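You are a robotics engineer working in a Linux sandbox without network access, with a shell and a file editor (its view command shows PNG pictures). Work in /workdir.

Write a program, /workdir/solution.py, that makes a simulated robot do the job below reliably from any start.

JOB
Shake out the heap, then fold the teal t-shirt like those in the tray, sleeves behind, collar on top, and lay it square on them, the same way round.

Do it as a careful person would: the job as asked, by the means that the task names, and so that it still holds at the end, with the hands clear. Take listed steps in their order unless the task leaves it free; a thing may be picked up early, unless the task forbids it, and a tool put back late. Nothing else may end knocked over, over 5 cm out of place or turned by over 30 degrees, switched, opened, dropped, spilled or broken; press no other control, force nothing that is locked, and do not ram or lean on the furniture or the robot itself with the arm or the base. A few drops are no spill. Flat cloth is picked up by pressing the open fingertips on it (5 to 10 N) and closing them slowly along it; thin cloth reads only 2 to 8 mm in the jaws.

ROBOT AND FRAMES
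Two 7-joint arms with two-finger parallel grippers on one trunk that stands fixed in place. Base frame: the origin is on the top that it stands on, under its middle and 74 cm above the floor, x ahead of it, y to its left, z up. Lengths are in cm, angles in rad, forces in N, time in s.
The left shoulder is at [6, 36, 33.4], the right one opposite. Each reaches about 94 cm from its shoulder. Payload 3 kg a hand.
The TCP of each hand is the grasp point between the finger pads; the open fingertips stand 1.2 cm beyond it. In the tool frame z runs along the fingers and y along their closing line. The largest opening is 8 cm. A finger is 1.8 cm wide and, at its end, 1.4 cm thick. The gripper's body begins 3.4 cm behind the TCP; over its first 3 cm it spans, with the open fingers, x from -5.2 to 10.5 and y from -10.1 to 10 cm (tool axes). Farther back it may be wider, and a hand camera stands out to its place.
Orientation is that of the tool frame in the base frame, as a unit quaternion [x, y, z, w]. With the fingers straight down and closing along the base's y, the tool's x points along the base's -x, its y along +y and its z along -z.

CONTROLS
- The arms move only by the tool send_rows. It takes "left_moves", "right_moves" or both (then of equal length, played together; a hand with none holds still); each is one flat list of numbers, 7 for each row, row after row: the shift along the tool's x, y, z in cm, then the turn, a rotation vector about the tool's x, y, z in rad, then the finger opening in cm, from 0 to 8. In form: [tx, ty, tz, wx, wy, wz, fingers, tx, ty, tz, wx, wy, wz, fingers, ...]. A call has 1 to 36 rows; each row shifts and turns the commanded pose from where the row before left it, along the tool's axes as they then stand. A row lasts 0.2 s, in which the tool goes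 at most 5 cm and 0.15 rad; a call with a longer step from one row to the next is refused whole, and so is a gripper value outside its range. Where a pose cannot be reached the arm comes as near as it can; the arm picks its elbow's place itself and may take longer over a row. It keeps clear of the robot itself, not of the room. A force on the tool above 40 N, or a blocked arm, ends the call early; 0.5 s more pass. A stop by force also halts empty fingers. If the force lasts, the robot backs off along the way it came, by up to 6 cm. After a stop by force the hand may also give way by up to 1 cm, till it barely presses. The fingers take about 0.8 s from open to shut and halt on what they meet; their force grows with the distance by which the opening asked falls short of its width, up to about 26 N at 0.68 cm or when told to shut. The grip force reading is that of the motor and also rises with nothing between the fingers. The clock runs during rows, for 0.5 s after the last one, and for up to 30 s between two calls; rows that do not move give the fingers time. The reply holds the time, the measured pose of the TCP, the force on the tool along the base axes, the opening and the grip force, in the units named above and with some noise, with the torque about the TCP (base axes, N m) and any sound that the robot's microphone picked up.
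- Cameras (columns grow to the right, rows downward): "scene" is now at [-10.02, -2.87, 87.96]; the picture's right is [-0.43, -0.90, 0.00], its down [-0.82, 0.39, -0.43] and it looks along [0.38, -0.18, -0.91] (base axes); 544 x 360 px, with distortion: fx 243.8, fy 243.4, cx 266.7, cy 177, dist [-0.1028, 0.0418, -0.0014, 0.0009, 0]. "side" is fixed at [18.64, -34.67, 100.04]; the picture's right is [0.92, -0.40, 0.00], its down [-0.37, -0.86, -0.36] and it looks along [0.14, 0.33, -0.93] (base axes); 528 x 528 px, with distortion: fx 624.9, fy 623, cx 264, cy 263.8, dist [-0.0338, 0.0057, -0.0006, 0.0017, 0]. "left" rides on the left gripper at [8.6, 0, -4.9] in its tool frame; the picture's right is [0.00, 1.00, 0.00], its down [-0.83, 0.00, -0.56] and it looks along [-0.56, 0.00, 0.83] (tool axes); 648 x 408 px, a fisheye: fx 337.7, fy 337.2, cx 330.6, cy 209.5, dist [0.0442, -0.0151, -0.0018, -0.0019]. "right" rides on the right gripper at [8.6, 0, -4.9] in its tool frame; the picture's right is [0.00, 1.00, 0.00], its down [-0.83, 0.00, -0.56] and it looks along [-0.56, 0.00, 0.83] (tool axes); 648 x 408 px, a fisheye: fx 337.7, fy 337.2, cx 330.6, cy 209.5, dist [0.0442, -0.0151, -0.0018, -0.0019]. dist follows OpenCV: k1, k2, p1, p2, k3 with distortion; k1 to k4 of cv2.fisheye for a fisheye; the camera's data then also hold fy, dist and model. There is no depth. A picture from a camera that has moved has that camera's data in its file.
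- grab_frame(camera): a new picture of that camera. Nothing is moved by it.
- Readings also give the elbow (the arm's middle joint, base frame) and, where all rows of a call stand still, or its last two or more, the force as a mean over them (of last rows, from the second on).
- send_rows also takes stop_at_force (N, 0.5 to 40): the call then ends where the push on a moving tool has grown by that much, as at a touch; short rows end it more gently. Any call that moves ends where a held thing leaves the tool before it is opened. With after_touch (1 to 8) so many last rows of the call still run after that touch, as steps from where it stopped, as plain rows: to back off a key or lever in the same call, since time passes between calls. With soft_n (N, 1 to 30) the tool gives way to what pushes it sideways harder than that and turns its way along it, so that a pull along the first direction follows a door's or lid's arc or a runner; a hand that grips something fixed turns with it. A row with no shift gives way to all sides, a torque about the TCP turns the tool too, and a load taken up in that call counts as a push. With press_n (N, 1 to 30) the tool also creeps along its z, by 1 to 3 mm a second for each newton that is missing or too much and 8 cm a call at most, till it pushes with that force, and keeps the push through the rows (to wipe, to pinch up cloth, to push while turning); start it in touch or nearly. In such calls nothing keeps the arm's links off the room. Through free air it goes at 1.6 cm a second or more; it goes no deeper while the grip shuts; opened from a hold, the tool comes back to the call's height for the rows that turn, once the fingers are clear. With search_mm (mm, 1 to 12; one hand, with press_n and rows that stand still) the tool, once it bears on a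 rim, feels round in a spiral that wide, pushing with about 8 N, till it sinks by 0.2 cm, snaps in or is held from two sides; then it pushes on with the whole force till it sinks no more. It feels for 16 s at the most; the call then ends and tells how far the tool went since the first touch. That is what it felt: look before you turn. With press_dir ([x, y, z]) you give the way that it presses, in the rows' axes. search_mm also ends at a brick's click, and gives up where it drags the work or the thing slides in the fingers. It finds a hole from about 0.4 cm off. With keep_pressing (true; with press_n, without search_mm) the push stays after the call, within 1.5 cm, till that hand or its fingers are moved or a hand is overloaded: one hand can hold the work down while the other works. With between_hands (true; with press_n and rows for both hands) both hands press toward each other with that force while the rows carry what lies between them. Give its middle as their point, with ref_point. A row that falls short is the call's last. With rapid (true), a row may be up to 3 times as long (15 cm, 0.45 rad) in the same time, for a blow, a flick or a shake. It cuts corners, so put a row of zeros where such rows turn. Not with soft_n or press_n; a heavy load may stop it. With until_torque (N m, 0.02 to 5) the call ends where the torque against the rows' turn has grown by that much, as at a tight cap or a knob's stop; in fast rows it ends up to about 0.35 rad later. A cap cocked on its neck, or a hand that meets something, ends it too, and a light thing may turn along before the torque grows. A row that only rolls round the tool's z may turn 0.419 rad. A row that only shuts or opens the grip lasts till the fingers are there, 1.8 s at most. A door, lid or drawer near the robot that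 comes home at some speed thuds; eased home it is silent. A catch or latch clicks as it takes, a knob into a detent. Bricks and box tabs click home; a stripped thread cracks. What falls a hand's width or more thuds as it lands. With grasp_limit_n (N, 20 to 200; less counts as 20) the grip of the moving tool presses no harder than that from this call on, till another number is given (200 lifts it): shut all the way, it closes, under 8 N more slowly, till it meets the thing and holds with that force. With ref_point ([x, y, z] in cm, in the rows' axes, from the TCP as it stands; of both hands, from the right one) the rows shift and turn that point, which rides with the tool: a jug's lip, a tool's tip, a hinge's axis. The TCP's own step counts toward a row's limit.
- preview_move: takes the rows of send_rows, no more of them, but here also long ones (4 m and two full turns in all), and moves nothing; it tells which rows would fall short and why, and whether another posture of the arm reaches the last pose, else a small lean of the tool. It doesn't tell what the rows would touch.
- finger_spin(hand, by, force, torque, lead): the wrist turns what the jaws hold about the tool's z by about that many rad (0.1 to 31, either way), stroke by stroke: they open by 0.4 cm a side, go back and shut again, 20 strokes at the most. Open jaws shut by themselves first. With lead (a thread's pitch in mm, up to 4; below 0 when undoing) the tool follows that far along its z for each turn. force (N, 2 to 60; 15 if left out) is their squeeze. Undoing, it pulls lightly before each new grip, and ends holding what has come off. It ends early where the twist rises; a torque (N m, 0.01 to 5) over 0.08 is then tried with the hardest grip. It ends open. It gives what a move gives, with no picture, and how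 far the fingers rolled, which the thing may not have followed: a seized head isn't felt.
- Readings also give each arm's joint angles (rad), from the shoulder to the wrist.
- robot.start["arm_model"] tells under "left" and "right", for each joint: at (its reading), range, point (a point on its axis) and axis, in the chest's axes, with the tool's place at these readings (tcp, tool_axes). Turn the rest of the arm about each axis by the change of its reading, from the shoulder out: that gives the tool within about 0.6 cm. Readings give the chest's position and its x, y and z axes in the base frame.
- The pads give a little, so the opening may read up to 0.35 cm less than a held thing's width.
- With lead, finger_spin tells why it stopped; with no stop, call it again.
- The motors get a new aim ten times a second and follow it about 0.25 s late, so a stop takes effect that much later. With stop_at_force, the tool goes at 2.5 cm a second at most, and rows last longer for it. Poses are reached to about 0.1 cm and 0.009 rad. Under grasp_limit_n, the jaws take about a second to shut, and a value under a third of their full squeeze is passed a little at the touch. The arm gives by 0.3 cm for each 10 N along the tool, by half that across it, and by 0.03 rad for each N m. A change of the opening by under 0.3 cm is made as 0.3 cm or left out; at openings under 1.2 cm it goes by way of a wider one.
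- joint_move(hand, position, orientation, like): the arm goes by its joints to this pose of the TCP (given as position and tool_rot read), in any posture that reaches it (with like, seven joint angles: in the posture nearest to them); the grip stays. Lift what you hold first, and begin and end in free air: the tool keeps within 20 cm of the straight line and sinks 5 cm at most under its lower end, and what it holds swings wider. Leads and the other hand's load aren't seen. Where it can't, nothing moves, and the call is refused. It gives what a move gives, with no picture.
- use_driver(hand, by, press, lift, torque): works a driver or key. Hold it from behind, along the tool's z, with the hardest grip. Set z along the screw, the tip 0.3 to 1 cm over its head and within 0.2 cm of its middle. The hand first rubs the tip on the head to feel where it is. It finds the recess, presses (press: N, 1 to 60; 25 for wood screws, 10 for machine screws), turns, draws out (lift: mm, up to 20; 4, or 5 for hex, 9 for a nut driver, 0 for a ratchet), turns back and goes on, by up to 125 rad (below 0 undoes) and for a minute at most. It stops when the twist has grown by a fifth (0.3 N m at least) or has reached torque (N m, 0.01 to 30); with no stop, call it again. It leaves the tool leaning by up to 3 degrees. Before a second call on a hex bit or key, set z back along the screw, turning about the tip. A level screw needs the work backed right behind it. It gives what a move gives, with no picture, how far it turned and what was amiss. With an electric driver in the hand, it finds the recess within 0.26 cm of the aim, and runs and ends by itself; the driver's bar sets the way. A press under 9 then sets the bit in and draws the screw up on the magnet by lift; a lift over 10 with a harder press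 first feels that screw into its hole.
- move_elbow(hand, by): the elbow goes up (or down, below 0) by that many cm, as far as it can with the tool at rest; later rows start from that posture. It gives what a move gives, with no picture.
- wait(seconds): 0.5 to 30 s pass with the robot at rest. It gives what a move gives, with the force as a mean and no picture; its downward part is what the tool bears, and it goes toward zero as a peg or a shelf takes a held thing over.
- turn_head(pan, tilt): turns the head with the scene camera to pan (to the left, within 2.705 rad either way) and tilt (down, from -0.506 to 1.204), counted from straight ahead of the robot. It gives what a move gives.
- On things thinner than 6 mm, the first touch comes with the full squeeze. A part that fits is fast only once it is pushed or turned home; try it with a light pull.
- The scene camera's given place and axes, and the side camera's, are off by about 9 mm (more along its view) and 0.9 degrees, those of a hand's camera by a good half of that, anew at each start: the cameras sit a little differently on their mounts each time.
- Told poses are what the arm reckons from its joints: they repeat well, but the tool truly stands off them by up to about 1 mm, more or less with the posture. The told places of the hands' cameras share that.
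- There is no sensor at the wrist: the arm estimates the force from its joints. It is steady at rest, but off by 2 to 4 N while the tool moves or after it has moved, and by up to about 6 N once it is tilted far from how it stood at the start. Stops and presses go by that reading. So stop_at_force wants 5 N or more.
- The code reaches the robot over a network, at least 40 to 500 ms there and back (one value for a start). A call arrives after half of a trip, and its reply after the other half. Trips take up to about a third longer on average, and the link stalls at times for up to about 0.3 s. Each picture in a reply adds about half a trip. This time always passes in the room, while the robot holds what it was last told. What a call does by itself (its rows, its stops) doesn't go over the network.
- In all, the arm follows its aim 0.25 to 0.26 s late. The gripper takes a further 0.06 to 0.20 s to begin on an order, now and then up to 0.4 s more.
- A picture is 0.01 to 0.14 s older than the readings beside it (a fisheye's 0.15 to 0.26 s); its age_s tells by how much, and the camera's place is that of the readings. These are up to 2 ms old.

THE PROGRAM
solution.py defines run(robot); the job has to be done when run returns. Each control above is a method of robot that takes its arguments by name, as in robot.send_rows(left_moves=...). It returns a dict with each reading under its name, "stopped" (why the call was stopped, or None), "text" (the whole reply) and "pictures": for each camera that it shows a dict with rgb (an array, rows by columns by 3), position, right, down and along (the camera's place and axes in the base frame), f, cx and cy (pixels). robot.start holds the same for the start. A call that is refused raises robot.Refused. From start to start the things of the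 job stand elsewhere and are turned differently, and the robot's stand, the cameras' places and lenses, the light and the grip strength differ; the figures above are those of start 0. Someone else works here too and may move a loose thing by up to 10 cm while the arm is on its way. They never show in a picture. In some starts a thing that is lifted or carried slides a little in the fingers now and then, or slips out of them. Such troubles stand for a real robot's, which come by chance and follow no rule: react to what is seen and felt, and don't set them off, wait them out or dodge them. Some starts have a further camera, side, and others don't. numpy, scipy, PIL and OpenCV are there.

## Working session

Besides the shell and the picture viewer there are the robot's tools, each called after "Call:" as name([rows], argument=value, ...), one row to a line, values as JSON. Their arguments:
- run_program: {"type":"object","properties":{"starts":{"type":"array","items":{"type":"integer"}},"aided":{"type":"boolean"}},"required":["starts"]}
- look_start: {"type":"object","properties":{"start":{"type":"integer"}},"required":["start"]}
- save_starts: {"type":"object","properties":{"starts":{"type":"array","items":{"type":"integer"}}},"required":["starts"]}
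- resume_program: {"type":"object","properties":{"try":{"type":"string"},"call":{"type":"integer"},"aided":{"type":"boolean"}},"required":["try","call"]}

Start 0 reads:
clock: 0.0
left_position: [59.04, -2.8, 35.07]
left_tool_rot: [0.0, 1.0, 0.0, 0.0]
left_contact_force: [0.0, 0.0, 0.0]
left_torque: [0.0, 0.0, 0.0]
left_finger_gap: 7.99
left_finger_force: 0.1
left_joint angles: [0.565, 0.328, 0.077, 1.581, -0.026, 1.234, 0.648]
left_elbow: [20.79, 25.78, 60.69]
right_position: [38.74, -46.88, 35.71]
right_tool_rot: [0.0, 1.0, 0.0, -0.001]
right_contact_force: [0.0, 0.0, 0.0]
right_torque: [0.0, 0.0, 0.0]
right_finger_gap: 7.99
right_finger_force: 0.1
right_joint angles: [-0.312, -0.663, -0.007, 2.623, -0.005, 1.183, -0.318]
right_elbow: [-6.31, -32.11, 63.39]
chest position: [0.01, 0.0, 33.41]
chest axes: [[1.0, 0.0, 0.0], [0.0, 1.0, 0.0], [0.0, 0.0, 1.0]]
head pan, tilt: [-0.447, 1.131]
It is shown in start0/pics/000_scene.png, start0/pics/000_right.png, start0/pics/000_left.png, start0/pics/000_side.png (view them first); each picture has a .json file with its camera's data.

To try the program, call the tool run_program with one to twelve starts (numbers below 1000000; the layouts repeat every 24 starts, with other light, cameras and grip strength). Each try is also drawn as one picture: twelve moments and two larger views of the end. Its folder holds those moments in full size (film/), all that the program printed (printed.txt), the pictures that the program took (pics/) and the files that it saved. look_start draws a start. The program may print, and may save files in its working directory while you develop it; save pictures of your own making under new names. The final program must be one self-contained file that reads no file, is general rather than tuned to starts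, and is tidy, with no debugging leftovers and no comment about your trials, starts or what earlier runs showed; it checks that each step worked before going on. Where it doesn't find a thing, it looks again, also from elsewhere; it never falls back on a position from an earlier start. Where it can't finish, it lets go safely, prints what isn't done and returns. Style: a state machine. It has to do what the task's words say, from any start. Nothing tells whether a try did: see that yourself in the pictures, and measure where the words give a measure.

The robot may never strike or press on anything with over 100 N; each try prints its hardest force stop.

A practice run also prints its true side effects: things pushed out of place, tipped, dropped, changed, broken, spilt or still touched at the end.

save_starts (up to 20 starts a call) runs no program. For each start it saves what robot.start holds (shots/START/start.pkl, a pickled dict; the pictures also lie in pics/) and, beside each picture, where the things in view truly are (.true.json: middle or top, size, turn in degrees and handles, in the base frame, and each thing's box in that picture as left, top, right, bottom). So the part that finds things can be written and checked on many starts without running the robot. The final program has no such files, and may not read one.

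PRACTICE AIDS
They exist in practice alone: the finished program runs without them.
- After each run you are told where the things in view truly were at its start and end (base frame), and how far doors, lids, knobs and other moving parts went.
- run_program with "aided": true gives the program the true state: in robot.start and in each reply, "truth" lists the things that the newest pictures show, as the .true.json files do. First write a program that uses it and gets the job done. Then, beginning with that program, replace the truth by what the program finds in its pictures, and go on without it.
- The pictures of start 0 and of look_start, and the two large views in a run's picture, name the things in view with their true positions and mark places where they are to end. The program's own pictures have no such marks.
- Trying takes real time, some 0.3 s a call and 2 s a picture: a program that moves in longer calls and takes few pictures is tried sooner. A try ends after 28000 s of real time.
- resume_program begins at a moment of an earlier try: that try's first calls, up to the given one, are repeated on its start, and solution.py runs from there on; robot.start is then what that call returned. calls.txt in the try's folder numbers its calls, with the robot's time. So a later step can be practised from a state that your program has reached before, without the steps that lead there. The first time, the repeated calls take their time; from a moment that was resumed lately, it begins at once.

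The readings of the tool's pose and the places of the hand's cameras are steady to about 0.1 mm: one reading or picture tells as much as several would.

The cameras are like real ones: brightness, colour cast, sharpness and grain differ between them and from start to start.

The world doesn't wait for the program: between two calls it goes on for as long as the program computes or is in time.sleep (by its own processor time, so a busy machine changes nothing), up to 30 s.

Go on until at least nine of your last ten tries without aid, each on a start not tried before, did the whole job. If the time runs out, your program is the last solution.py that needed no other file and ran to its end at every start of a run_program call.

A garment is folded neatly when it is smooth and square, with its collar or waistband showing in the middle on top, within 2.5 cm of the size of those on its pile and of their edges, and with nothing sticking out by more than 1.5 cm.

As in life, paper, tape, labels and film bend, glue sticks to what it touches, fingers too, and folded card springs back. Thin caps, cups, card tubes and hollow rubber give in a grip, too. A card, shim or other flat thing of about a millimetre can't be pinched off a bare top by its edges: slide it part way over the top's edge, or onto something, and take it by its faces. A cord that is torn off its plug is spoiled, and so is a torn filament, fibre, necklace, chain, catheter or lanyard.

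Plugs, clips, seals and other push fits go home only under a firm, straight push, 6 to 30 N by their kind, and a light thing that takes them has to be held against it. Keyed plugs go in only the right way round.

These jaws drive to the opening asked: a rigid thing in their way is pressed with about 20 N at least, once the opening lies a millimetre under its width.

```bash
cd /workdir; ls -laR . | head -50; cat start0/pics/*.json; nproc; free -g; python3 -c "import cv2, scipy, numpy; print(cv2.__version__, scipy.__version__, numpy.__version__)"; pip list 2>/dev/null
```

```text
.:
total 16
drwxr-xr-x  4 agent agent 4096 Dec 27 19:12 .
drwxr-xr-x 22 root  root  4096 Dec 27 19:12 ..
drwxr-xr-x  2 agent agent 4096 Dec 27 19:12 pics
drwxr-xr-x  3 agent agent 4096 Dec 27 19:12 start0

./pics:
total 8
drwxr-xr-x 2 agent agent 4096 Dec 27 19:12 .
drwxr-xr-x 4 agent agent 4096 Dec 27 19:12 ..

./start0:
total 12
drwxr-xr-x 3 agent agent 4096 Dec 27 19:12 .
drwxr-xr-x 4 agent agent 4096 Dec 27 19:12 ..
drwxr-xr-x 2 agent agent 4096 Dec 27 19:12 pics

./start0/pics:
total 1328
drwxr-xr-x 2 agent agent   4096 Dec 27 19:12 .
drwxr-xr-x 3 agent agent   4096 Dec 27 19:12 ..
-rw-r--r-- 1 agent agent    267 Jan  1  1970 000_left.json
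-rw-r--r-- 1 agent agent 318294 Jan  1  1970 000_left.png
-rw-r--r-- 1 agent agent    271 Jan  1  1970 000_right.json
-rw-r--r-- 1 agent agent 371841 Jan  1  1970 000_right.png
-rw-r--r-- 1 agent agent    275 Jan  1  1970 000_scene.json
-rw-r--r-- 1 agent agent 296626 Jan  1  1970 000_scene.png
-rw-r--r-- 1 agent agent    275 Jan  1  1970 000_side.json
-rw-r--r-- 1 agent agent 341839 Jan  1  1970 000_side.png
{"position": [50.43, -2.75, 39.91], "right": [0.0004, 1.0, -0.0], "down": [0.826, -0.0003, 0.5638], "along": [0.5638, -0.0003, -0.826], "f": 337.7, "cx": 330.6, "cy": 209.5, "fy": 337.2, "dist": [0.0442, -0.0151, -0.0018, -0.0019], "model": "fisheye", "age_s": 0.231}{"position": [30.14, -46.97, 40.54], "right": [-0.0006, 1.0, -0.0003], "down": [0.8263, 0.0007, 0.5632], "along": [0.5632, 0.0001, -0.8263], "f": 337.7, "cx": 330.6, "cy": 209.5, "fy": 337.2, "dist": [0.0442, -0.0151, -0.0018, -0.0019], "model": "fisheye", "age_s": 0.24}{"position": [-10.02, -2.87, 87.96], "right": [-0.4327, -0.9015, 0.0], "down": [-0.816, 0.3917, -0.4251], "along": [0.3832, -0.1839, -0.9051], "f": 243.8, "cx": 266.7, "cy": 177.0, "fy": 243.4, "dist": [-0.1028, 0.0418, -0.0014, 0.0009, 0], "model": "radial", "age_s": 0.085}{"position": [18.64, -34.67, 100.04], "right": [0.9186, -0.3951, 0.0], "down": [-0.3685, -0.8568, -0.3607], "along": [0.1425, 0.3313, -0.9327], "f": 624.9, "cx": 264.0, "cy": 263.8, "fy": 623.0, "dist": [-0.0338, 0.0057, -0.0006, 0.0017, 0], "model": "radial", "age_s": 0.08}2
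               total        used        free      shared  buff/cache   available
Mem:               3           0           3           0           0           3
Swap:              0           0           0
4.12.0 1.16.1 2.3.5
```

View /workdir/start0/pics/000_scene.png

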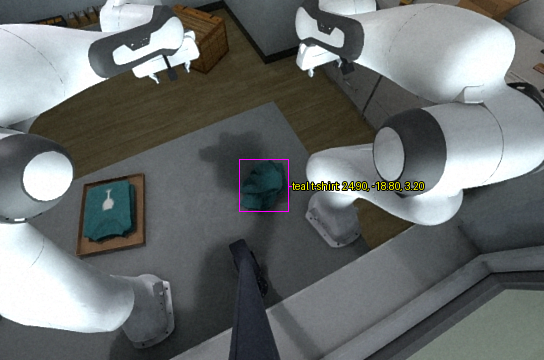

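View /workdir/start0/pics/000_side.png

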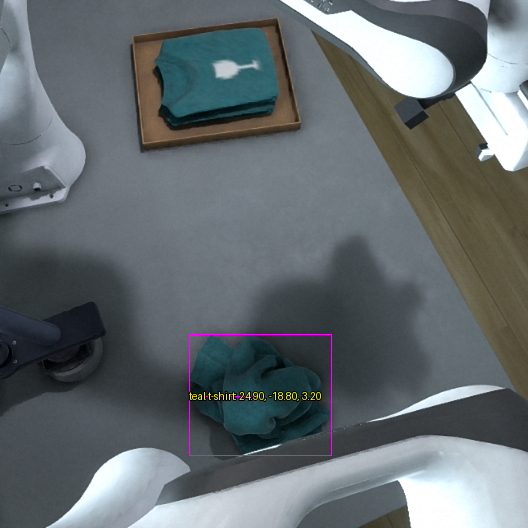

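View /workdir/start0/pics/000_left.png

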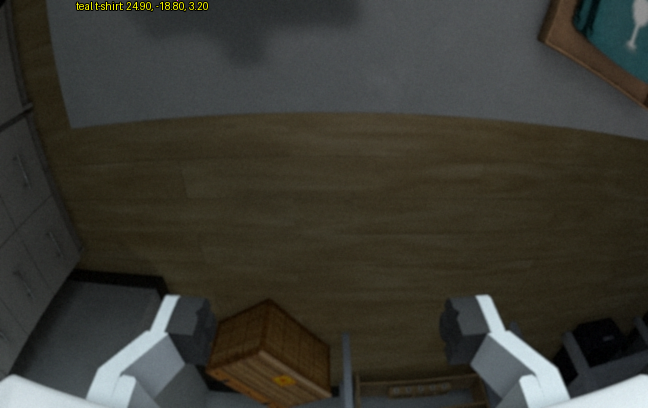

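View /workdir/start0/pics/000_right.png

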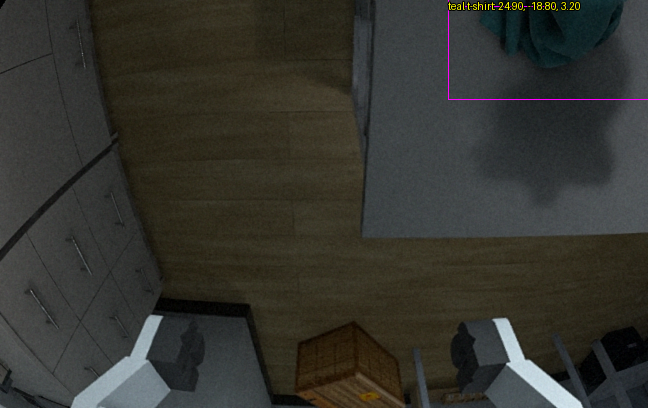

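Call:
save_starts(starts=[0,1,2,3,4,5,6,7,8,9,10,11,12,13,14,15,16,17,18,19])

```text
shots/0: start.pkl, pics/000_scene.true.json, pics/000_right.true.json, pics/000_left.true.json, pics/000_side.true.json
shots/1: start.pkl, pics/000_scene.true.json, pics/000_right.true.json, pics/000_left.true.json, pics/000_side.true.json
shots/2: start.pkl, pics/000_scene.true.json, pics/000_right.true.json, pics/000_left.true.json, pics/000_side.true.json
shots/3: start.pkl, pics/000_scene.true.json, pics/000_right.true.json, pics/000_left.true.json, pics/000_side.true.json
shots/4: start.pkl, pics/000_scene.true.json, pics/000_right.true.json, pics/000_left.true.json, pics/000_side.true.json
shots/5: start.pkl, pics/000_scene.true.json, pics/000_right.true.json, pics/000_left.true.json, pics/000_side.true.json
shots/6: start.pkl, pics/000_scene.true.json, pics/000_right.true.json, pics/000_left.true.json, pics/000_side.true.json
shots/7: start.pkl, pics/000_scene.true.json, pics/000_right.true.json, pics/000_left.true.json, pics/000_side.true.json
shots/8: start.pkl, pics/000_scene.true.json, pics/000_right.true.json, pics/000_left.true.json, pics/000_side.true.json
shots/9: start.pkl, pics/000_scene.true.json, pics/000_right.true.json, pics/000_left.true.json, pics/000_side.true.json
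shots/10: start.pkl, pics/000_scene.true.json, pics/000_right.true.json, pics/000_left.true.json, pics/000_side.true.json
shots/11: start.pkl, pics/000_scene.true.json, pics/000_right.true.json, pics/000_left.true.json, pics/000_side.true.json
shots/12: start.pkl, pics/000_scene.true.json, pics/000_right.true.json, pics/000_left.true.json, pics/000_side.true.json
shots/13: start.pkl, pics/000_scene.true.json, pics/000_right.true.json, pics/000_left.true.json, pics/000_side.true.json
shots/14: start.pkl, pics/000_scene.true.json, pics/000_right.true.json, pics/000_left.true.json, pics/000_side.true.json
shots/15: start.pkl, pics/000_scene.true.json, pics/000_right.true.json, pics/000_left.true.json, pics/000_side.true.json
shots/16: start.pkl, pics/000_scene.true.json, pics/000_right.true.json, pics/000_left.true.json, pics/000_side.true.json
shots/17: start.pkl, pics/000_scene.true.json, pics/000_right.true.json, pics/000_left.true.json, pics/000_side.true.json
shots/18: start.pkl, pics/000_scene.true.json, pics/000_right.true.json, pics/000_left.true.json, pics/000_side.true.json
shots/19: start.pkl, pics/000_scene.true.json, pics/000_right.true.json, pics/000_left.true.json, pics/000_side.true.json
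```

```bash
cd /workdir; ls shots/*/pics | head -40; cat shots/0/pics/*.true.json; python3 -c "
import pickle
s=pickle.load(open('shots/0/start.pkl','rb'))
for k,v in s.items():
    if k=='pictures':
        for c,p in v.items(): print(c,{a:(b if a!='rgb' else b.shape) for a,b in p.items()})
    else: print(k,':',v)
"
```

```text
shots/0/pics:
000_left.json
000_left.png
000_left.true.json
000_right.json
000_right.png
000_right.true.json
000_scene.json
000_scene.png
000_scene.true.json
000_side.json
000_side.png
000_side.true.json

shots/1/pics:
000_left.json
000_left.png
000_left.true.json
000_right.json
000_right.png
000_right.true.json
000_scene.json
000_scene.png
000_scene.true.json
000_side.json
000_side.png
000_side.true.json

shots/10/pics:
000_left.json
000_left.png
000_left.true.json
000_right.json
000_right.png
000_right.true.json
000_scene.json
000_scene.png
000_scene.true.json
000_side.json
000_side.png
{"time_s": 0.0, "things": [{"name": "teal t-shirt", "centre": [24.9, -18.8, 3.2], "corners": [[34.2, -25.2, 0.4], [21.8, -6.4, 0.8], [15.7, -13.0, 0.2], [30.5, -29.6, 0.3]], "top_z": 11.1, "own_corners": [[32.8, -19.4, 0.1], [25.5, -19.2, 0.1], [21.3, -8.3, 0.1], [29.2, -27.2, 0.1]], "lies_open": 0.21, "neck": [16.9, -15.4, 0.5], "box": [76, -179, 279, -67]}]}{"time_s": 0.0, "things": [{"name": "teal t-shirt", "centre": [24.9, -18.8, 3.2], "corners": [[34.2, -25.2, 0.4], [21.8, -6.4, 0.8], [15.7, -13.0, 0.2], [30.5, -29.6, 0.3]], "top_z": 11.1, "own_corners": [[32.8, -19.4, 0.1], [25.5, -19.2, 0.1], [21.3, -8.3, 0.1], [29.2, -27.2, 0.1]], "lies_open": 0.21, "neck": [16.9, -15.4, 0.5], "box": [448, -109, 665, 99]}]}{"time_s": 0.0, "things": [{"name": "teal t-shirt", "centre": [24.9, -18.8, 3.2], "corners": [[34.2, -25.2, 0.4], [21.8, -6.4, 0.8], [15.7, -13.0,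 0.2], [30.5, -29.6, 0.3]], "top_z": 11.1, "own_corners": [[32.8, -19.4, 0.1], [25.5, -19.2, 0.1], [21.3, -8.3, 0.1], [29.2, -27.2, 0.1]], "lies_open": 0.21, "neck": [16.9, -15.4, 0.5], "box": [239, 159, 288, 211]}]}{"time_s": 0.0, "things": [{"name": "teal t-shirt", "centre": [24.9, -18.8, 3.2], "corners": [[34.2, -25.2, 0.4], [21.8, -6.4, 0.8], [15.7, -13.0, 0.2], [30.5, -29.6, 0.3]], "top_z": 11.1, "own_corners": [[32.8, -19.4, 0.1], [25.5, -19.2, 0.1], [21.3, -8.3, 0.1], [29.2, -27.2, 0.1]], "lies_open": 0.21, "neck": [16.9, -15.4, 0.5], "box": [189, 334, 331, 455]}]}stopped : None
text : clock: 0.0
left_position: [59.04, -2.8, 35.07]
left_tool_rot: [0.0, 1.0, 0.0, 0.0]
left_contact_force: [0.0, 0.0, 0.0]
left_torque: [0.0, 0.0, 0.0]
left_finger_gap: 7.99
left_finger_force: 0.1
left_joint angles: [0.565, 0.328, 0.077, 1.581, -0.026, 1.234, 0.648]
left_elbow: [20.79, 25.78, 60.69]
right_position: [38.74, -46.88, 35.71]
right_tool_rot: [0.0, 1.0, 0.0, -0.001]
right_contact_force: [0.0, 0.0, 0.0]
right_torque: [0.0, 0.0, 0.0]
right_finger_gap: 7.99
right_finger_force: 0.1
right_joint angles: [-0.312, -0.663, -0.007, 2.623, -0.005, 1.183, -0.318]
right_elbow: [-6.31, -32.11, 63.39]
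chest position: [0.01, 0.0, 33.41]
chest axes: [[1.0, 0.0, 0.0], [0.0, 1.0, 0.0], [0.0, 0.0, 1.0]]
head pan, tilt: [-0.447, 1.131]
clock : 0.0
left_position : [59.04, -2.8, 35.07]
left_tool_rot : [0.0, 1.0, 0.0, 0.0]
left_contact_force : [0.0, 0.0, 0.0]
left_torque : [0.0, 0.0, 0.0]
left_finger_gap : 7.99
left_finger_force : 0.1
left_joint angles : [0.565, 0.328, 0.077, 1.581, -0.026, 1.234, 0.648]
left_elbow : [20.79, 25.78, 60.69]
right_position : [38.74, -46.88, 35.71]
right_tool_rot : [0.0, 1.0, 0.0, -0.001]
right_contact_force : [0.0, 0.0, 0.0]
right_torque : [0.0, 0.0, 0.0]
right_finger_gap : 7.99
right_finger_force : 0.1
right_joint angles : [-0.312, -0.663, -0.007, 2.623, -0.005, 1.183, -0.318]
right_elbow : [-6.31, -32.11, 63.39]
chest position : [0.01, 0.0, 33.41]
chest axes : [[1.0, 0.0, 0.0], [0.0, 1.0, 0.0], [0.0, 0.0, 1.0]]
head pan, tilt : [-0.447, 1.131]
scene {'position': array([-10.02,  -2.87,  87.96]), 'right': array([-0.4327, -0.9015,  0.    ]), 'down': array([-0.816 ,  0.3917, -0.4251]), 'along': array([ 0.3832, -0.1839, -0.9051]), 'f': 243.8, 'cx': 266.7, 'cy': 177.0, 'fy': 243.4, 'dist': array([-0.1028,  0.0418, -0.0014,  0.0009,  0.    ]), 'model': 'radial', 'age_s': 0.085, 'rgb': (360, 544, 3)}
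right {'position': array([ 30.14, -46.97,  40.54]), 'right': array([-6.e-04,  1.e+00, -3.e-04]), 'down': array([8.263e-01, 7.000e-04, 5.632e-01]), 'along': array([ 5.632e-01,  1.000e-04, -8.263e-01]), 'f': 337.7, 'cx': 330.6, 'cy': 209.5, 'fy': 337.2, 'dist': array([ 0.0442, -0.0151, -0.0018, -0.0019]), 'model': 'fisheye', 'age_s': 0.24, 'rgb': (408, 648, 3)}
left {'position': array([50.43, -2.75, 39.91]), 'right': array([ 4.e-04,  1.e+00, -0.e+00]), 'down': array([ 8.260e-01, -3.000e-04,  5.638e-01]), 'along': array([ 5.638e-01, -3.000e-04, -8.260e-01]), 'f': 337.7, 'cx': 330.6, 'cy': 209.5, 'fy': 337.2, 'dist': array([ 0.0442, -0.0151, -0.0018, -0.0019]), 'model': 'fisheye', 'age_s': 0.231, 'rgb': (408, 648, 3)}
side {'position': array([ 18.64, -34.67, 100.04]), 'right': array([ 0.9186, -0.3951,  0.    ]), 'down': array([-0.3685, -0.8568, -0.3607]), 'along': array([ 0.1425,  0.3313, -0.9327]), 'f': 624.9, 'cx': 264.0, 'cy': 263.8, 'fy': 623.0, 'dist': array([-0.0338,  0.0057, -0.0006,  0.0017,  0.    ]), 'model': 'radial', 'age_s': 0.08, 'rgb': (528, 528, 3)}
arm_model : {'left': {'at': [0.56566, 0.32795, 0.07714, 1.5804, -0.02618, 1.23465, 0.64699], 'range': [[-2.86234, 2.86234], [-1.72788, 1.72788], [-2.86234, 2.86234], [0.10472, 3.03687], [-2.86234, 2.86234], [-0.57596, 3.12414], [-3.64774, 2.07694]], 'point': [[6.0, 36.0, 0.0], [6.0, 36.0, 0.0], [14.59, 30.55, 29.92], [20.83, 25.84, 27.27], [52.04, 2.51, 22.38], [52.04, 2.51, 22.38], [59.06, -2.8, 11.68]], 'axis': [[0.0, 0.0, -1.0], [0.5359, 0.8443, 0.0], [-0.2719, 0.1726, -0.9467], [0.5959, 0.8027, -0.0248], [-0.753, 0.5692, 0.3301], [0.603, 0.7977, -0.0001], [0.0003, -0.0001, 1.0]], 'slides': [False, False, False, False, False, False, False], 'tcp': [59.06, -2.8, 1.68], 'tool_axes': [[-1.0, 0.0003, 0.0003], [0.0003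, 1.0, 0.0001], [-0.0003, 0.0001, -1.0]]}, 'right': {'at': [-0.31224, -0.66305, -0.00768, 2.6234, -0.00541, 1.18246, -0.31678], 'range': [[-2.86234, 2.86234], [-1.72788, 1.72788], [-2.86234, 2.86234], [0.10472, 3.03687], [-2.86234, 2.86234], [-0.57596, 3.12414], [-3.64774, 2.07694]], 'point': [[6.0, -36.0, 0.0], [6.0, -36.0, 0.0], [-12.51, -30.02, 24.91], [-6.34, -32.08, 29.99], [30.38, -44.15, 23.04], [30.38, -44.15, 23.04], [38.73, -46.88, 12.33]], 'axis': [[0.0, 0.0, 1.0], [0.3073, 0.9516, 0.0], [-0.5858, 0.1891, 0.7881], [0.313, 0.9498, 0.0047], [0.8792, -0.2878, -0.3797], [0.311, 0.9504, -0.0003], [-0.0012, 0.0001, -1.0]], 'slides': [False, False, False, False, False, False, False], 'tcp': [38.72, -46.88, 2.33], 'tool_axes': [[-1.0, -0.0006, 0.0012], [-0.0006, 1.0, 0.0001], [-0.0012, 0.0001, -1.0]]}}
```

Call:
save_starts(starts=[20,21,22,23,24,25,26,27,28,29,30,31,32,33,34,35,36,37,38,39])

```text
shots/20: start.pkl, pics/000_scene.true.json, pics/000_right.true.json, pics/000_left.true.json, pics/000_side.true.json
shots/21: start.pkl, pics/000_scene.true.json, pics/000_right.true.json, pics/000_left.true.json, pics/000_side.true.json
shots/22: start.pkl, pics/000_scene.true.json, pics/000_right.true.json, pics/000_left.true.json, pics/000_side.true.json
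shots/23: start.pkl, pics/000_scene.true.json, pics/000_right.true.json, pics/000_left.true.json, pics/000_side.true.json
shots/24: start.pkl, pics/000_scene.true.json, pics/000_right.true.json, pics/000_left.true.json, pics/000_side.true.json
shots/25: start.pkl, pics/000_scene.true.json, pics/000_right.true.json, pics/000_left.true.json, pics/000_side.true.json
shots/26: start.pkl, pics/000_scene.true.json, pics/000_right.true.json, pics/000_left.true.json, pics/000_side.true.json
shots/27: start.pkl, pics/000_scene.true.json, pics/000_right.true.json, pics/000_left.true.json, pics/000_side.true.json
shots/28: start.pkl, pics/000_scene.true.json, pics/000_right.true.json, pics/000_left.true.json, pics/000_side.true.json
shots/29: start.pkl, pics/000_scene.true.json, pics/000_right.true.json, pics/000_left.true.json, pics/000_side.true.json
shots/30: start.pkl, pics/000_scene.true.json, pics/000_right.true.json, pics/000_left.true.json, pics/000_side.true.json
shots/31: start.pkl, pics/000_scene.true.json, pics/000_right.true.json, pics/000_left.true.json, pics/000_side.true.json
shots/32: start.pkl, pics/000_scene.true.json, pics/000_right.true.json, pics/000_left.true.json, pics/000_side.true.json
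shots/33: start.pkl, pics/000_scene.true.json, pics/000_right.true.json, pics/000_left.true.json, pics/000_side.true.json
shots/34: start.pkl, pics/000_scene.true.json, pics/000_right.true.json, pics/000_left.true.json, pics/000_side.true.json
shots/35: start.pkl, pics/000_scene.true.json, pics/000_right.true.json, pics/000_left.true.json, pics/000_side.true.json
shots/36: start.pkl, pics/000_scene.true.json, pics/000_right.true.json, pics/000_left.true.json, pics/000_side.true.json
shots/37: start.pkl, pics/000_scene.true.json, pics/000_right.true.json, pics/000_left.true.json, pics/000_side.true.json
shots/38: start.pkl, pics/000_scene.true.json, pics/000_right.true.json, pics/000_left.true.json, pics/000_side.true.json
shots/39: start.pkl, pics/000_scene.true.json, pics/000_right.true.json, pics/000_left.true.json, pics/000_side.true.json
```

```bash
cd /workdir; mkdir -p tmp; cat > tmp/mont.py <<'E'
import pickle,json,cv2,numpy as np,glob
ims=[]
for i in range(40):
    s=pickle.load(open(f'shots/{i}/start.pkl','rb'))
    t=json.load(open(f'shots/{i}/pics/000_scene.true.json'))['things']
    print(i,list(s['pictures']),s['left_position'],s['right_position'],s['head pan, tilt'],s['pictures']['scene']['position'],s['pictures']['scene']['rgb'].shape,[ (x['name'],x['centre']) for x in t], s['chest position'])
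    im=s['pictures']['scene']['rgb'][...,::-1].copy()
    im=cv2.resize(im,(544,360))
    cv2.putText(im,str(i),(5,25),0,0.9,(0,255,255),2)
    ims.append(im)
for k in range(2):
    cv2.imwrite(f'tmp/m{k}.png',np.vstack([np.hstack(ims[k*12+r*3:k*12+r*3+3]) for r in range(4)]))
E
python3 tmp/mont.py
```

```text
0 ['scene', 'right', 'left', 'side'] [59.04, -2.8, 35.07] [38.74, -46.88, 35.71] [-0.447, 1.131] [-10.02  -2.87  87.96] (360, 544, 3) [('teal t-shirt', [24.9, -18.8, 3.2])] [0.01, 0.0, 33.41]
1 ['scene', 'right', 'left', 'side'] [55.76, -5.16, 33.53] [41.91, -51.79, 36.92] [-0.6, 1.129] [-10.52  -3.75  87.97] (360, 544, 3) [('teal t-shirt', [21.2, -19.4, 3.2])] [0.01, -0.01, 33.41]
2 ['scene', 'right', 'left', 'side'] [48.52, -1.2, 35.56] [33.57, -48.16, 34.26] [-0.955, 0.906] [-11.19  -6.78  89.65] (360, 544, 3) [('teal t-shirt', [33.4, -32.6, 3.2])] [-0.02, -0.0, 33.4]
3 ['scene', 'right', 'left', 'side'] [53.95, -3.55, 26.84] [41.12, -47.72, 35.71] [-0.38, 1.1] [-9.6  -2.55 88.17] (360, 544, 3) [('teal t-shirt', [23.1, -18.0, 3.2])] [-0.02, 0.0, 33.4]
4 ['scene', 'right', 'left', 'side'] [55.12, -9.66, 33.74] [39.36, -55.61, 31.32] [-0.29, 1.054] [-9.06 -2.07 88.5 ] (360, 544, 3) [('teal t-shirt', [35.5, -21.8, 3.2])] [0.01, -0.0, 33.39]
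5 ['scene', 'right', 'left', 'side'] [51.99, -0.18, 26.54] [41.02, -52.78, 37.21] [-0.696, 0.983] [-10.02  -4.99  89.04] (360, 544, 3) [('teal t-shirt', [27.4, -26.2, 3.2])] [-0.01, 0.01, 33.4]
6 ['scene', 'right', 'left', 'side'] [48.41, -3.27, 36.24] [29.01, -43.18, 36.19] [-0.712, 0.97] [-10.04  -5.15  89.13] (360, 544, 3) [('teal t-shirt', [33.2, -32.2, 3.2])] [0.01, -0.01, 33.4]
7 ['scene', 'right', 'left', 'side'] [54.97, -10.76, 28.39] [35.78, -54.72, 28.72] [-0.421, 1.075] [-9.54 -2.9  88.34] (360, 544, 3) [('teal t-shirt', [30.0, -22.2, 3.2])] [-0.01, 0.0, 33.4]
8 ['scene', 'right', 'left', 'side'] [55.48, -7.32, 34.38] [44.54, -48.74, 36.41] [-0.728, 0.965] [-10.09  -5.26  89.18] (360, 544, 3) [('teal t-shirt', [26.6, -29.3, 3.2])] [-0.02, 0.0, 33.41]
9 ['scene', 'right', 'left', 'side'] [47.56, -9.6, 37.24] [42.96, -49.92, 33.79] [-0.33, 1.096] [-9.45 -2.24 88.2 ] (360, 544, 3) [('teal t-shirt', [29.6, -26.5, 3.2])] [-0.0, -0.01, 33.41]
10 ['scene', 'right', 'left', 'side'] [55.1, -10.34, 27.44] [46.4, -51.48, 33.16] [-0.548, 1.061] [-9.87 -3.74 88.44] (360, 544, 3) [('teal t-shirt', [29.0, -28.7, 3.2])] [0.02, -0.0, 33.41]
11 ['scene', 'right', 'left', 'side'] [52.66, -7.29, 33.12] [36.91, -53.86, 34.86] [-0.829, 1.002] [-10.84  -5.64  88.88] (360, 544, 3) [('teal t-shirt', [28.3, -22.7, 3.2])] [0.01, 0.0, 33.39]
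12 ['scene', 'right', 'left', 'side'] [55.63, -6.13, 30.83] [37.49, -43.74, 30.5] [-0.656, 1.157] [-10.91  -3.91  87.8 ] (360, 544, 3) [('teal t-shirt', [23.7, -21.4, 3.2])] [-0.0, 0.01, 33.4]
13 ['scene', 'right', 'left', 'side'] [51.01, -9.69, 35.72] [40.09, -48.54, 37.24] [-0.529, 1.065] [-9.82 -3.61 88.42] (360, 544, 3) [('teal t-shirt', [31.6, -21.0, 3.2])] [-0.02, -0.0, 33.41]
14 ['scene', 'right', 'left', 'side'] [54.97, -10.72, 26.63] [34.45, -48.01, 37.13] [-0.503, 1.04] [-9.55 -3.54 88.61] (360, 544, 3) [('teal t-shirt', [32.4, -32.2, 3.2])] [0.01, -0.01, 33.39]
15 ['scene', 'right', 'left', 'side'] [61.07, -6.62, 29.35] [43.91, -49.89, 30.96] [-0.531, 1.045] [-9.69 -3.7  88.57] (360, 544, 3) [('teal t-shirt', [30.5, -32.7, 3.2])] [-0.01, -0.0, 33.4]
16 ['scene', 'right', 'left', 'side'] [66.69, -0.01, 26.89] [44.57, -50.25, 31.36] [-0.569, 1.066] [-9.98 -3.86 88.41] (360, 544, 3) [('teal t-shirt', [26.0, -34.4, 3.2])] [-0.02, 0.01, 33.42]
17 ['scene', 'right', 'left', 'side'] [56.49, -4.3, 32.08] [39.64, -48.27, 37.26] [-0.496, 1.021] [-9.4  -3.57 88.74] (360, 544, 3) [('teal t-shirt', [35.2, -27.6, 3.2])] [-0.01, 0.01, 33.4]
18 ['scene', 'right', 'left', 'side'] [51.1, -6.23, 34.21] [37.66, -51.62, 30.24] [-0.4, 1.136] [-9.87 -2.59 87.8 ] (360, 544, 3) [('teal t-shirt', [23.6, -25.2, 3.2])] [0.01, -0.01, 33.39]
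19 ['scene', 'right', 'left', 'side'] [48.23, -5.23, 37.21] [38.5, -52.25, 36.65] [-0.513, 1.08] [-9.86 -3.47 88.31] (360, 544, 3) [('teal t-shirt', [25.7, -31.2, 3.2])] [0.0, 0.01, 33.41]
20 ['scene', 'right', 'left', 'side'] [48.27, -4.69, 36.39] [45.04, -49.84, 32.15] [-0.724, 0.955] [-10.02  -5.29  89.25] (360, 544, 3) [('teal t-shirt', [24.4, -27.0, 3.2])] [-0.01, -0.01, 33.4]
21 ['scene', 'right', 'left', 'side'] [55.48, -7.39, 33.57] [38.08, -43.28, 36.35] [-0.194, 1.178] [-9.88 -1.2  87.66] (360, 544, 3) [('teal t-shirt', [20.7, -18.4, 3.2])] [-0.02, 0.01, 33.4]
22 ['scene', 'right', 'left', 'side'] [60.84, -3.76, 29.93] [39.36, -53.91, 31.49] [-0.513, 1.026] [-9.49 -3.67 88.71] (360, 544, 3) [('teal t-shirt', [34.1, -31.0, 3.2])] [0.0, 0.02, 33.41]
23 ['scene', 'right', 'left', 'side'] [48.41, -3.34, 26.65] [40.16, -55.98, 32.26] [-0.293, 1.086] [-9.29 -2.02 88.27] (360, 544, 3) [('teal t-shirt', [30.9, -22.4, 3.2])] [0.0, 0.01, 33.42]
24 ['scene', 'right', 'left', 'side'] [48.32, -4.84, 36.13] [44.39, -52.95, 34.18] [-0.504, 1.141] [-10.27  -3.16  87.89] (360, 544, 3) [('teal t-shirt', [24.9, -18.8, 3.2])] [0.0, 0.0, 33.42]
25 ['scene', 'right', 'left', 'side'] [48.46, -2.89, 31.33] [47.55, -51.36, 29.37] [-0.833, 1.199] [-11.92  -4.48  87.53] (360, 544, 3) [('teal t-shirt', [21.2, -19.4, 3.2])] [-0.01, -0.0, 33.4]
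26 ['scene', 'right', 'left', 'side'] [55.08, -10.38, 29.77] [33.29, -49.26, 36.23] [-0.703, 1.004] [-10.18  -4.93  88.87] (360, 544, 3) [('teal t-shirt', [33.4, -32.6, 3.2])] [-0.01, -0.01, 33.41]
27 ['scene', 'right', 'left', 'side'] [55.25, -6.08, 35.16] [43.66, -52.09, 33.07] [-0.377, 1.152] [-9.98 -2.38 87.83] (360, 544, 3) [('teal t-shirt', [23.1, -18.0, 3.2])] [-0.02, -0.02, 33.41]
28 ['scene', 'right', 'left', 'side'] [55.65, -6.05, 34.72] [38.7, -48.01, 29.91] [-0.428, 1.047] [-9.35 -3.04 88.56] (360, 544, 3) [('teal t-shirt', [35.5, -21.8, 3.2])] [0.0, -0.0, 33.41]
29 ['scene', 'right', 'left', 'side'] [55.71, -5.25, 35.6] [42.79, -50.48, 37.19] [-0.36, 1.114] [-9.65 -2.39 88.08] (360, 544, 3) [('teal t-shirt', [27.4, -26.2, 3.2])] [-0.0, 0.01, 33.39]
30 ['scene', 'right', 'left', 'side'] [52.26, -9.81, 28.45] [42.33, -55.67, 26.32] [-0.463, 1.0] [-9.15 -3.42 88.91] (360, 544, 3) [('teal t-shirt', [33.2, -32.2, 3.2])] [0.0, -0.0, 33.4]
31 ['scene', 'right', 'left', 'side'] [55.82, -4.14, 36.9] [33.49, -50.61, 26.9] [-0.469, 1.089] [-9.78 -3.16 88.25] (360, 544, 3) [('teal t-shirt', [30.0, -22.2, 3.2])] [-0.0, 0.01, 33.39]
32 ['scene', 'right', 'left', 'side'] [51.53, -9.58, 27.89] [31.92, -47.36, 32.7] [-0.48, 1.094] [-9.85 -3.21 88.21] (360, 544, 3) [('teal t-shirt', [26.6, -29.3, 3.2])] [-0.0, -0.01, 33.4]
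33 ['scene', 'right', 'left', 'side'] [63.9, -1.7, 34.18] [34.78, -45.91, 34.5] [-0.545, 1.073] [-9.92 -3.67 88.36] (360, 544, 3) [('teal t-shirt', [29.6, -26.5, 3.2])] [0.0, 0.01, 33.42]
34 ['scene', 'right', 'left', 'side'] [55.49, -7.12, 27.39] [37.63, -54.41, 30.68] [-0.698, 1.035] [-10.34  -4.75  88.63] (360, 544, 3) [('teal t-shirt', [29.0, -28.7, 3.2])] [-0.01, 0.0, 33.41]
35 ['scene', 'right', 'left', 'side'] [54.88, -9.06, 34.81] [32.09, -47.4, 29.27] [-0.466, 1.094] [-9.8  -3.12 88.22] (360, 544, 3) [('teal t-shirt', [28.3, -22.7, 3.2])] [-0.0, -0.0, 33.39]
36 ['scene', 'right', 'left', 'side'] [48.49, -0.55, 35.85] [39.96, -50.96, 37.24] [-0.501, 1.134] [-10.2   -3.18  87.94] (360, 544, 3) [('teal t-shirt', [23.7, -21.4, 3.2])] [-0.01, -0.01, 33.41]
37 ['scene', 'right', 'left', 'side'] [60.77, -7.31, 30.2] [38.77, -52.05, 36.19] [-0.255, 1.096] [-9.3  -1.74 88.2 ] (360, 544, 3) [('teal t-shirt', [31.6, -21.0, 3.2])] [-0.02, 0.0, 33.39]
38 ['scene', 'right', 'left', 'side'] [57.76, -8.73, 30.98] [37.64, -55.49, 34.07] [-0.522, 1.033] [-9.57 -3.69 88.65] (360, 544, 3) [('teal t-shirt', [32.4, -32.2, 3.2])] [-0.0, 0.01, 33.4]
39 ['scene', 'right', 'left', 'side'] [56.12, -1.96, 32.05] [37.42, -48.3, 36.1] [-0.672, 1.052] [-10.31  -4.52  88.51] (360, 544, 3) [('teal t-shirt', [30.5, -32.7, 3.2])] [-0.01, -0.01, 33.41]
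```

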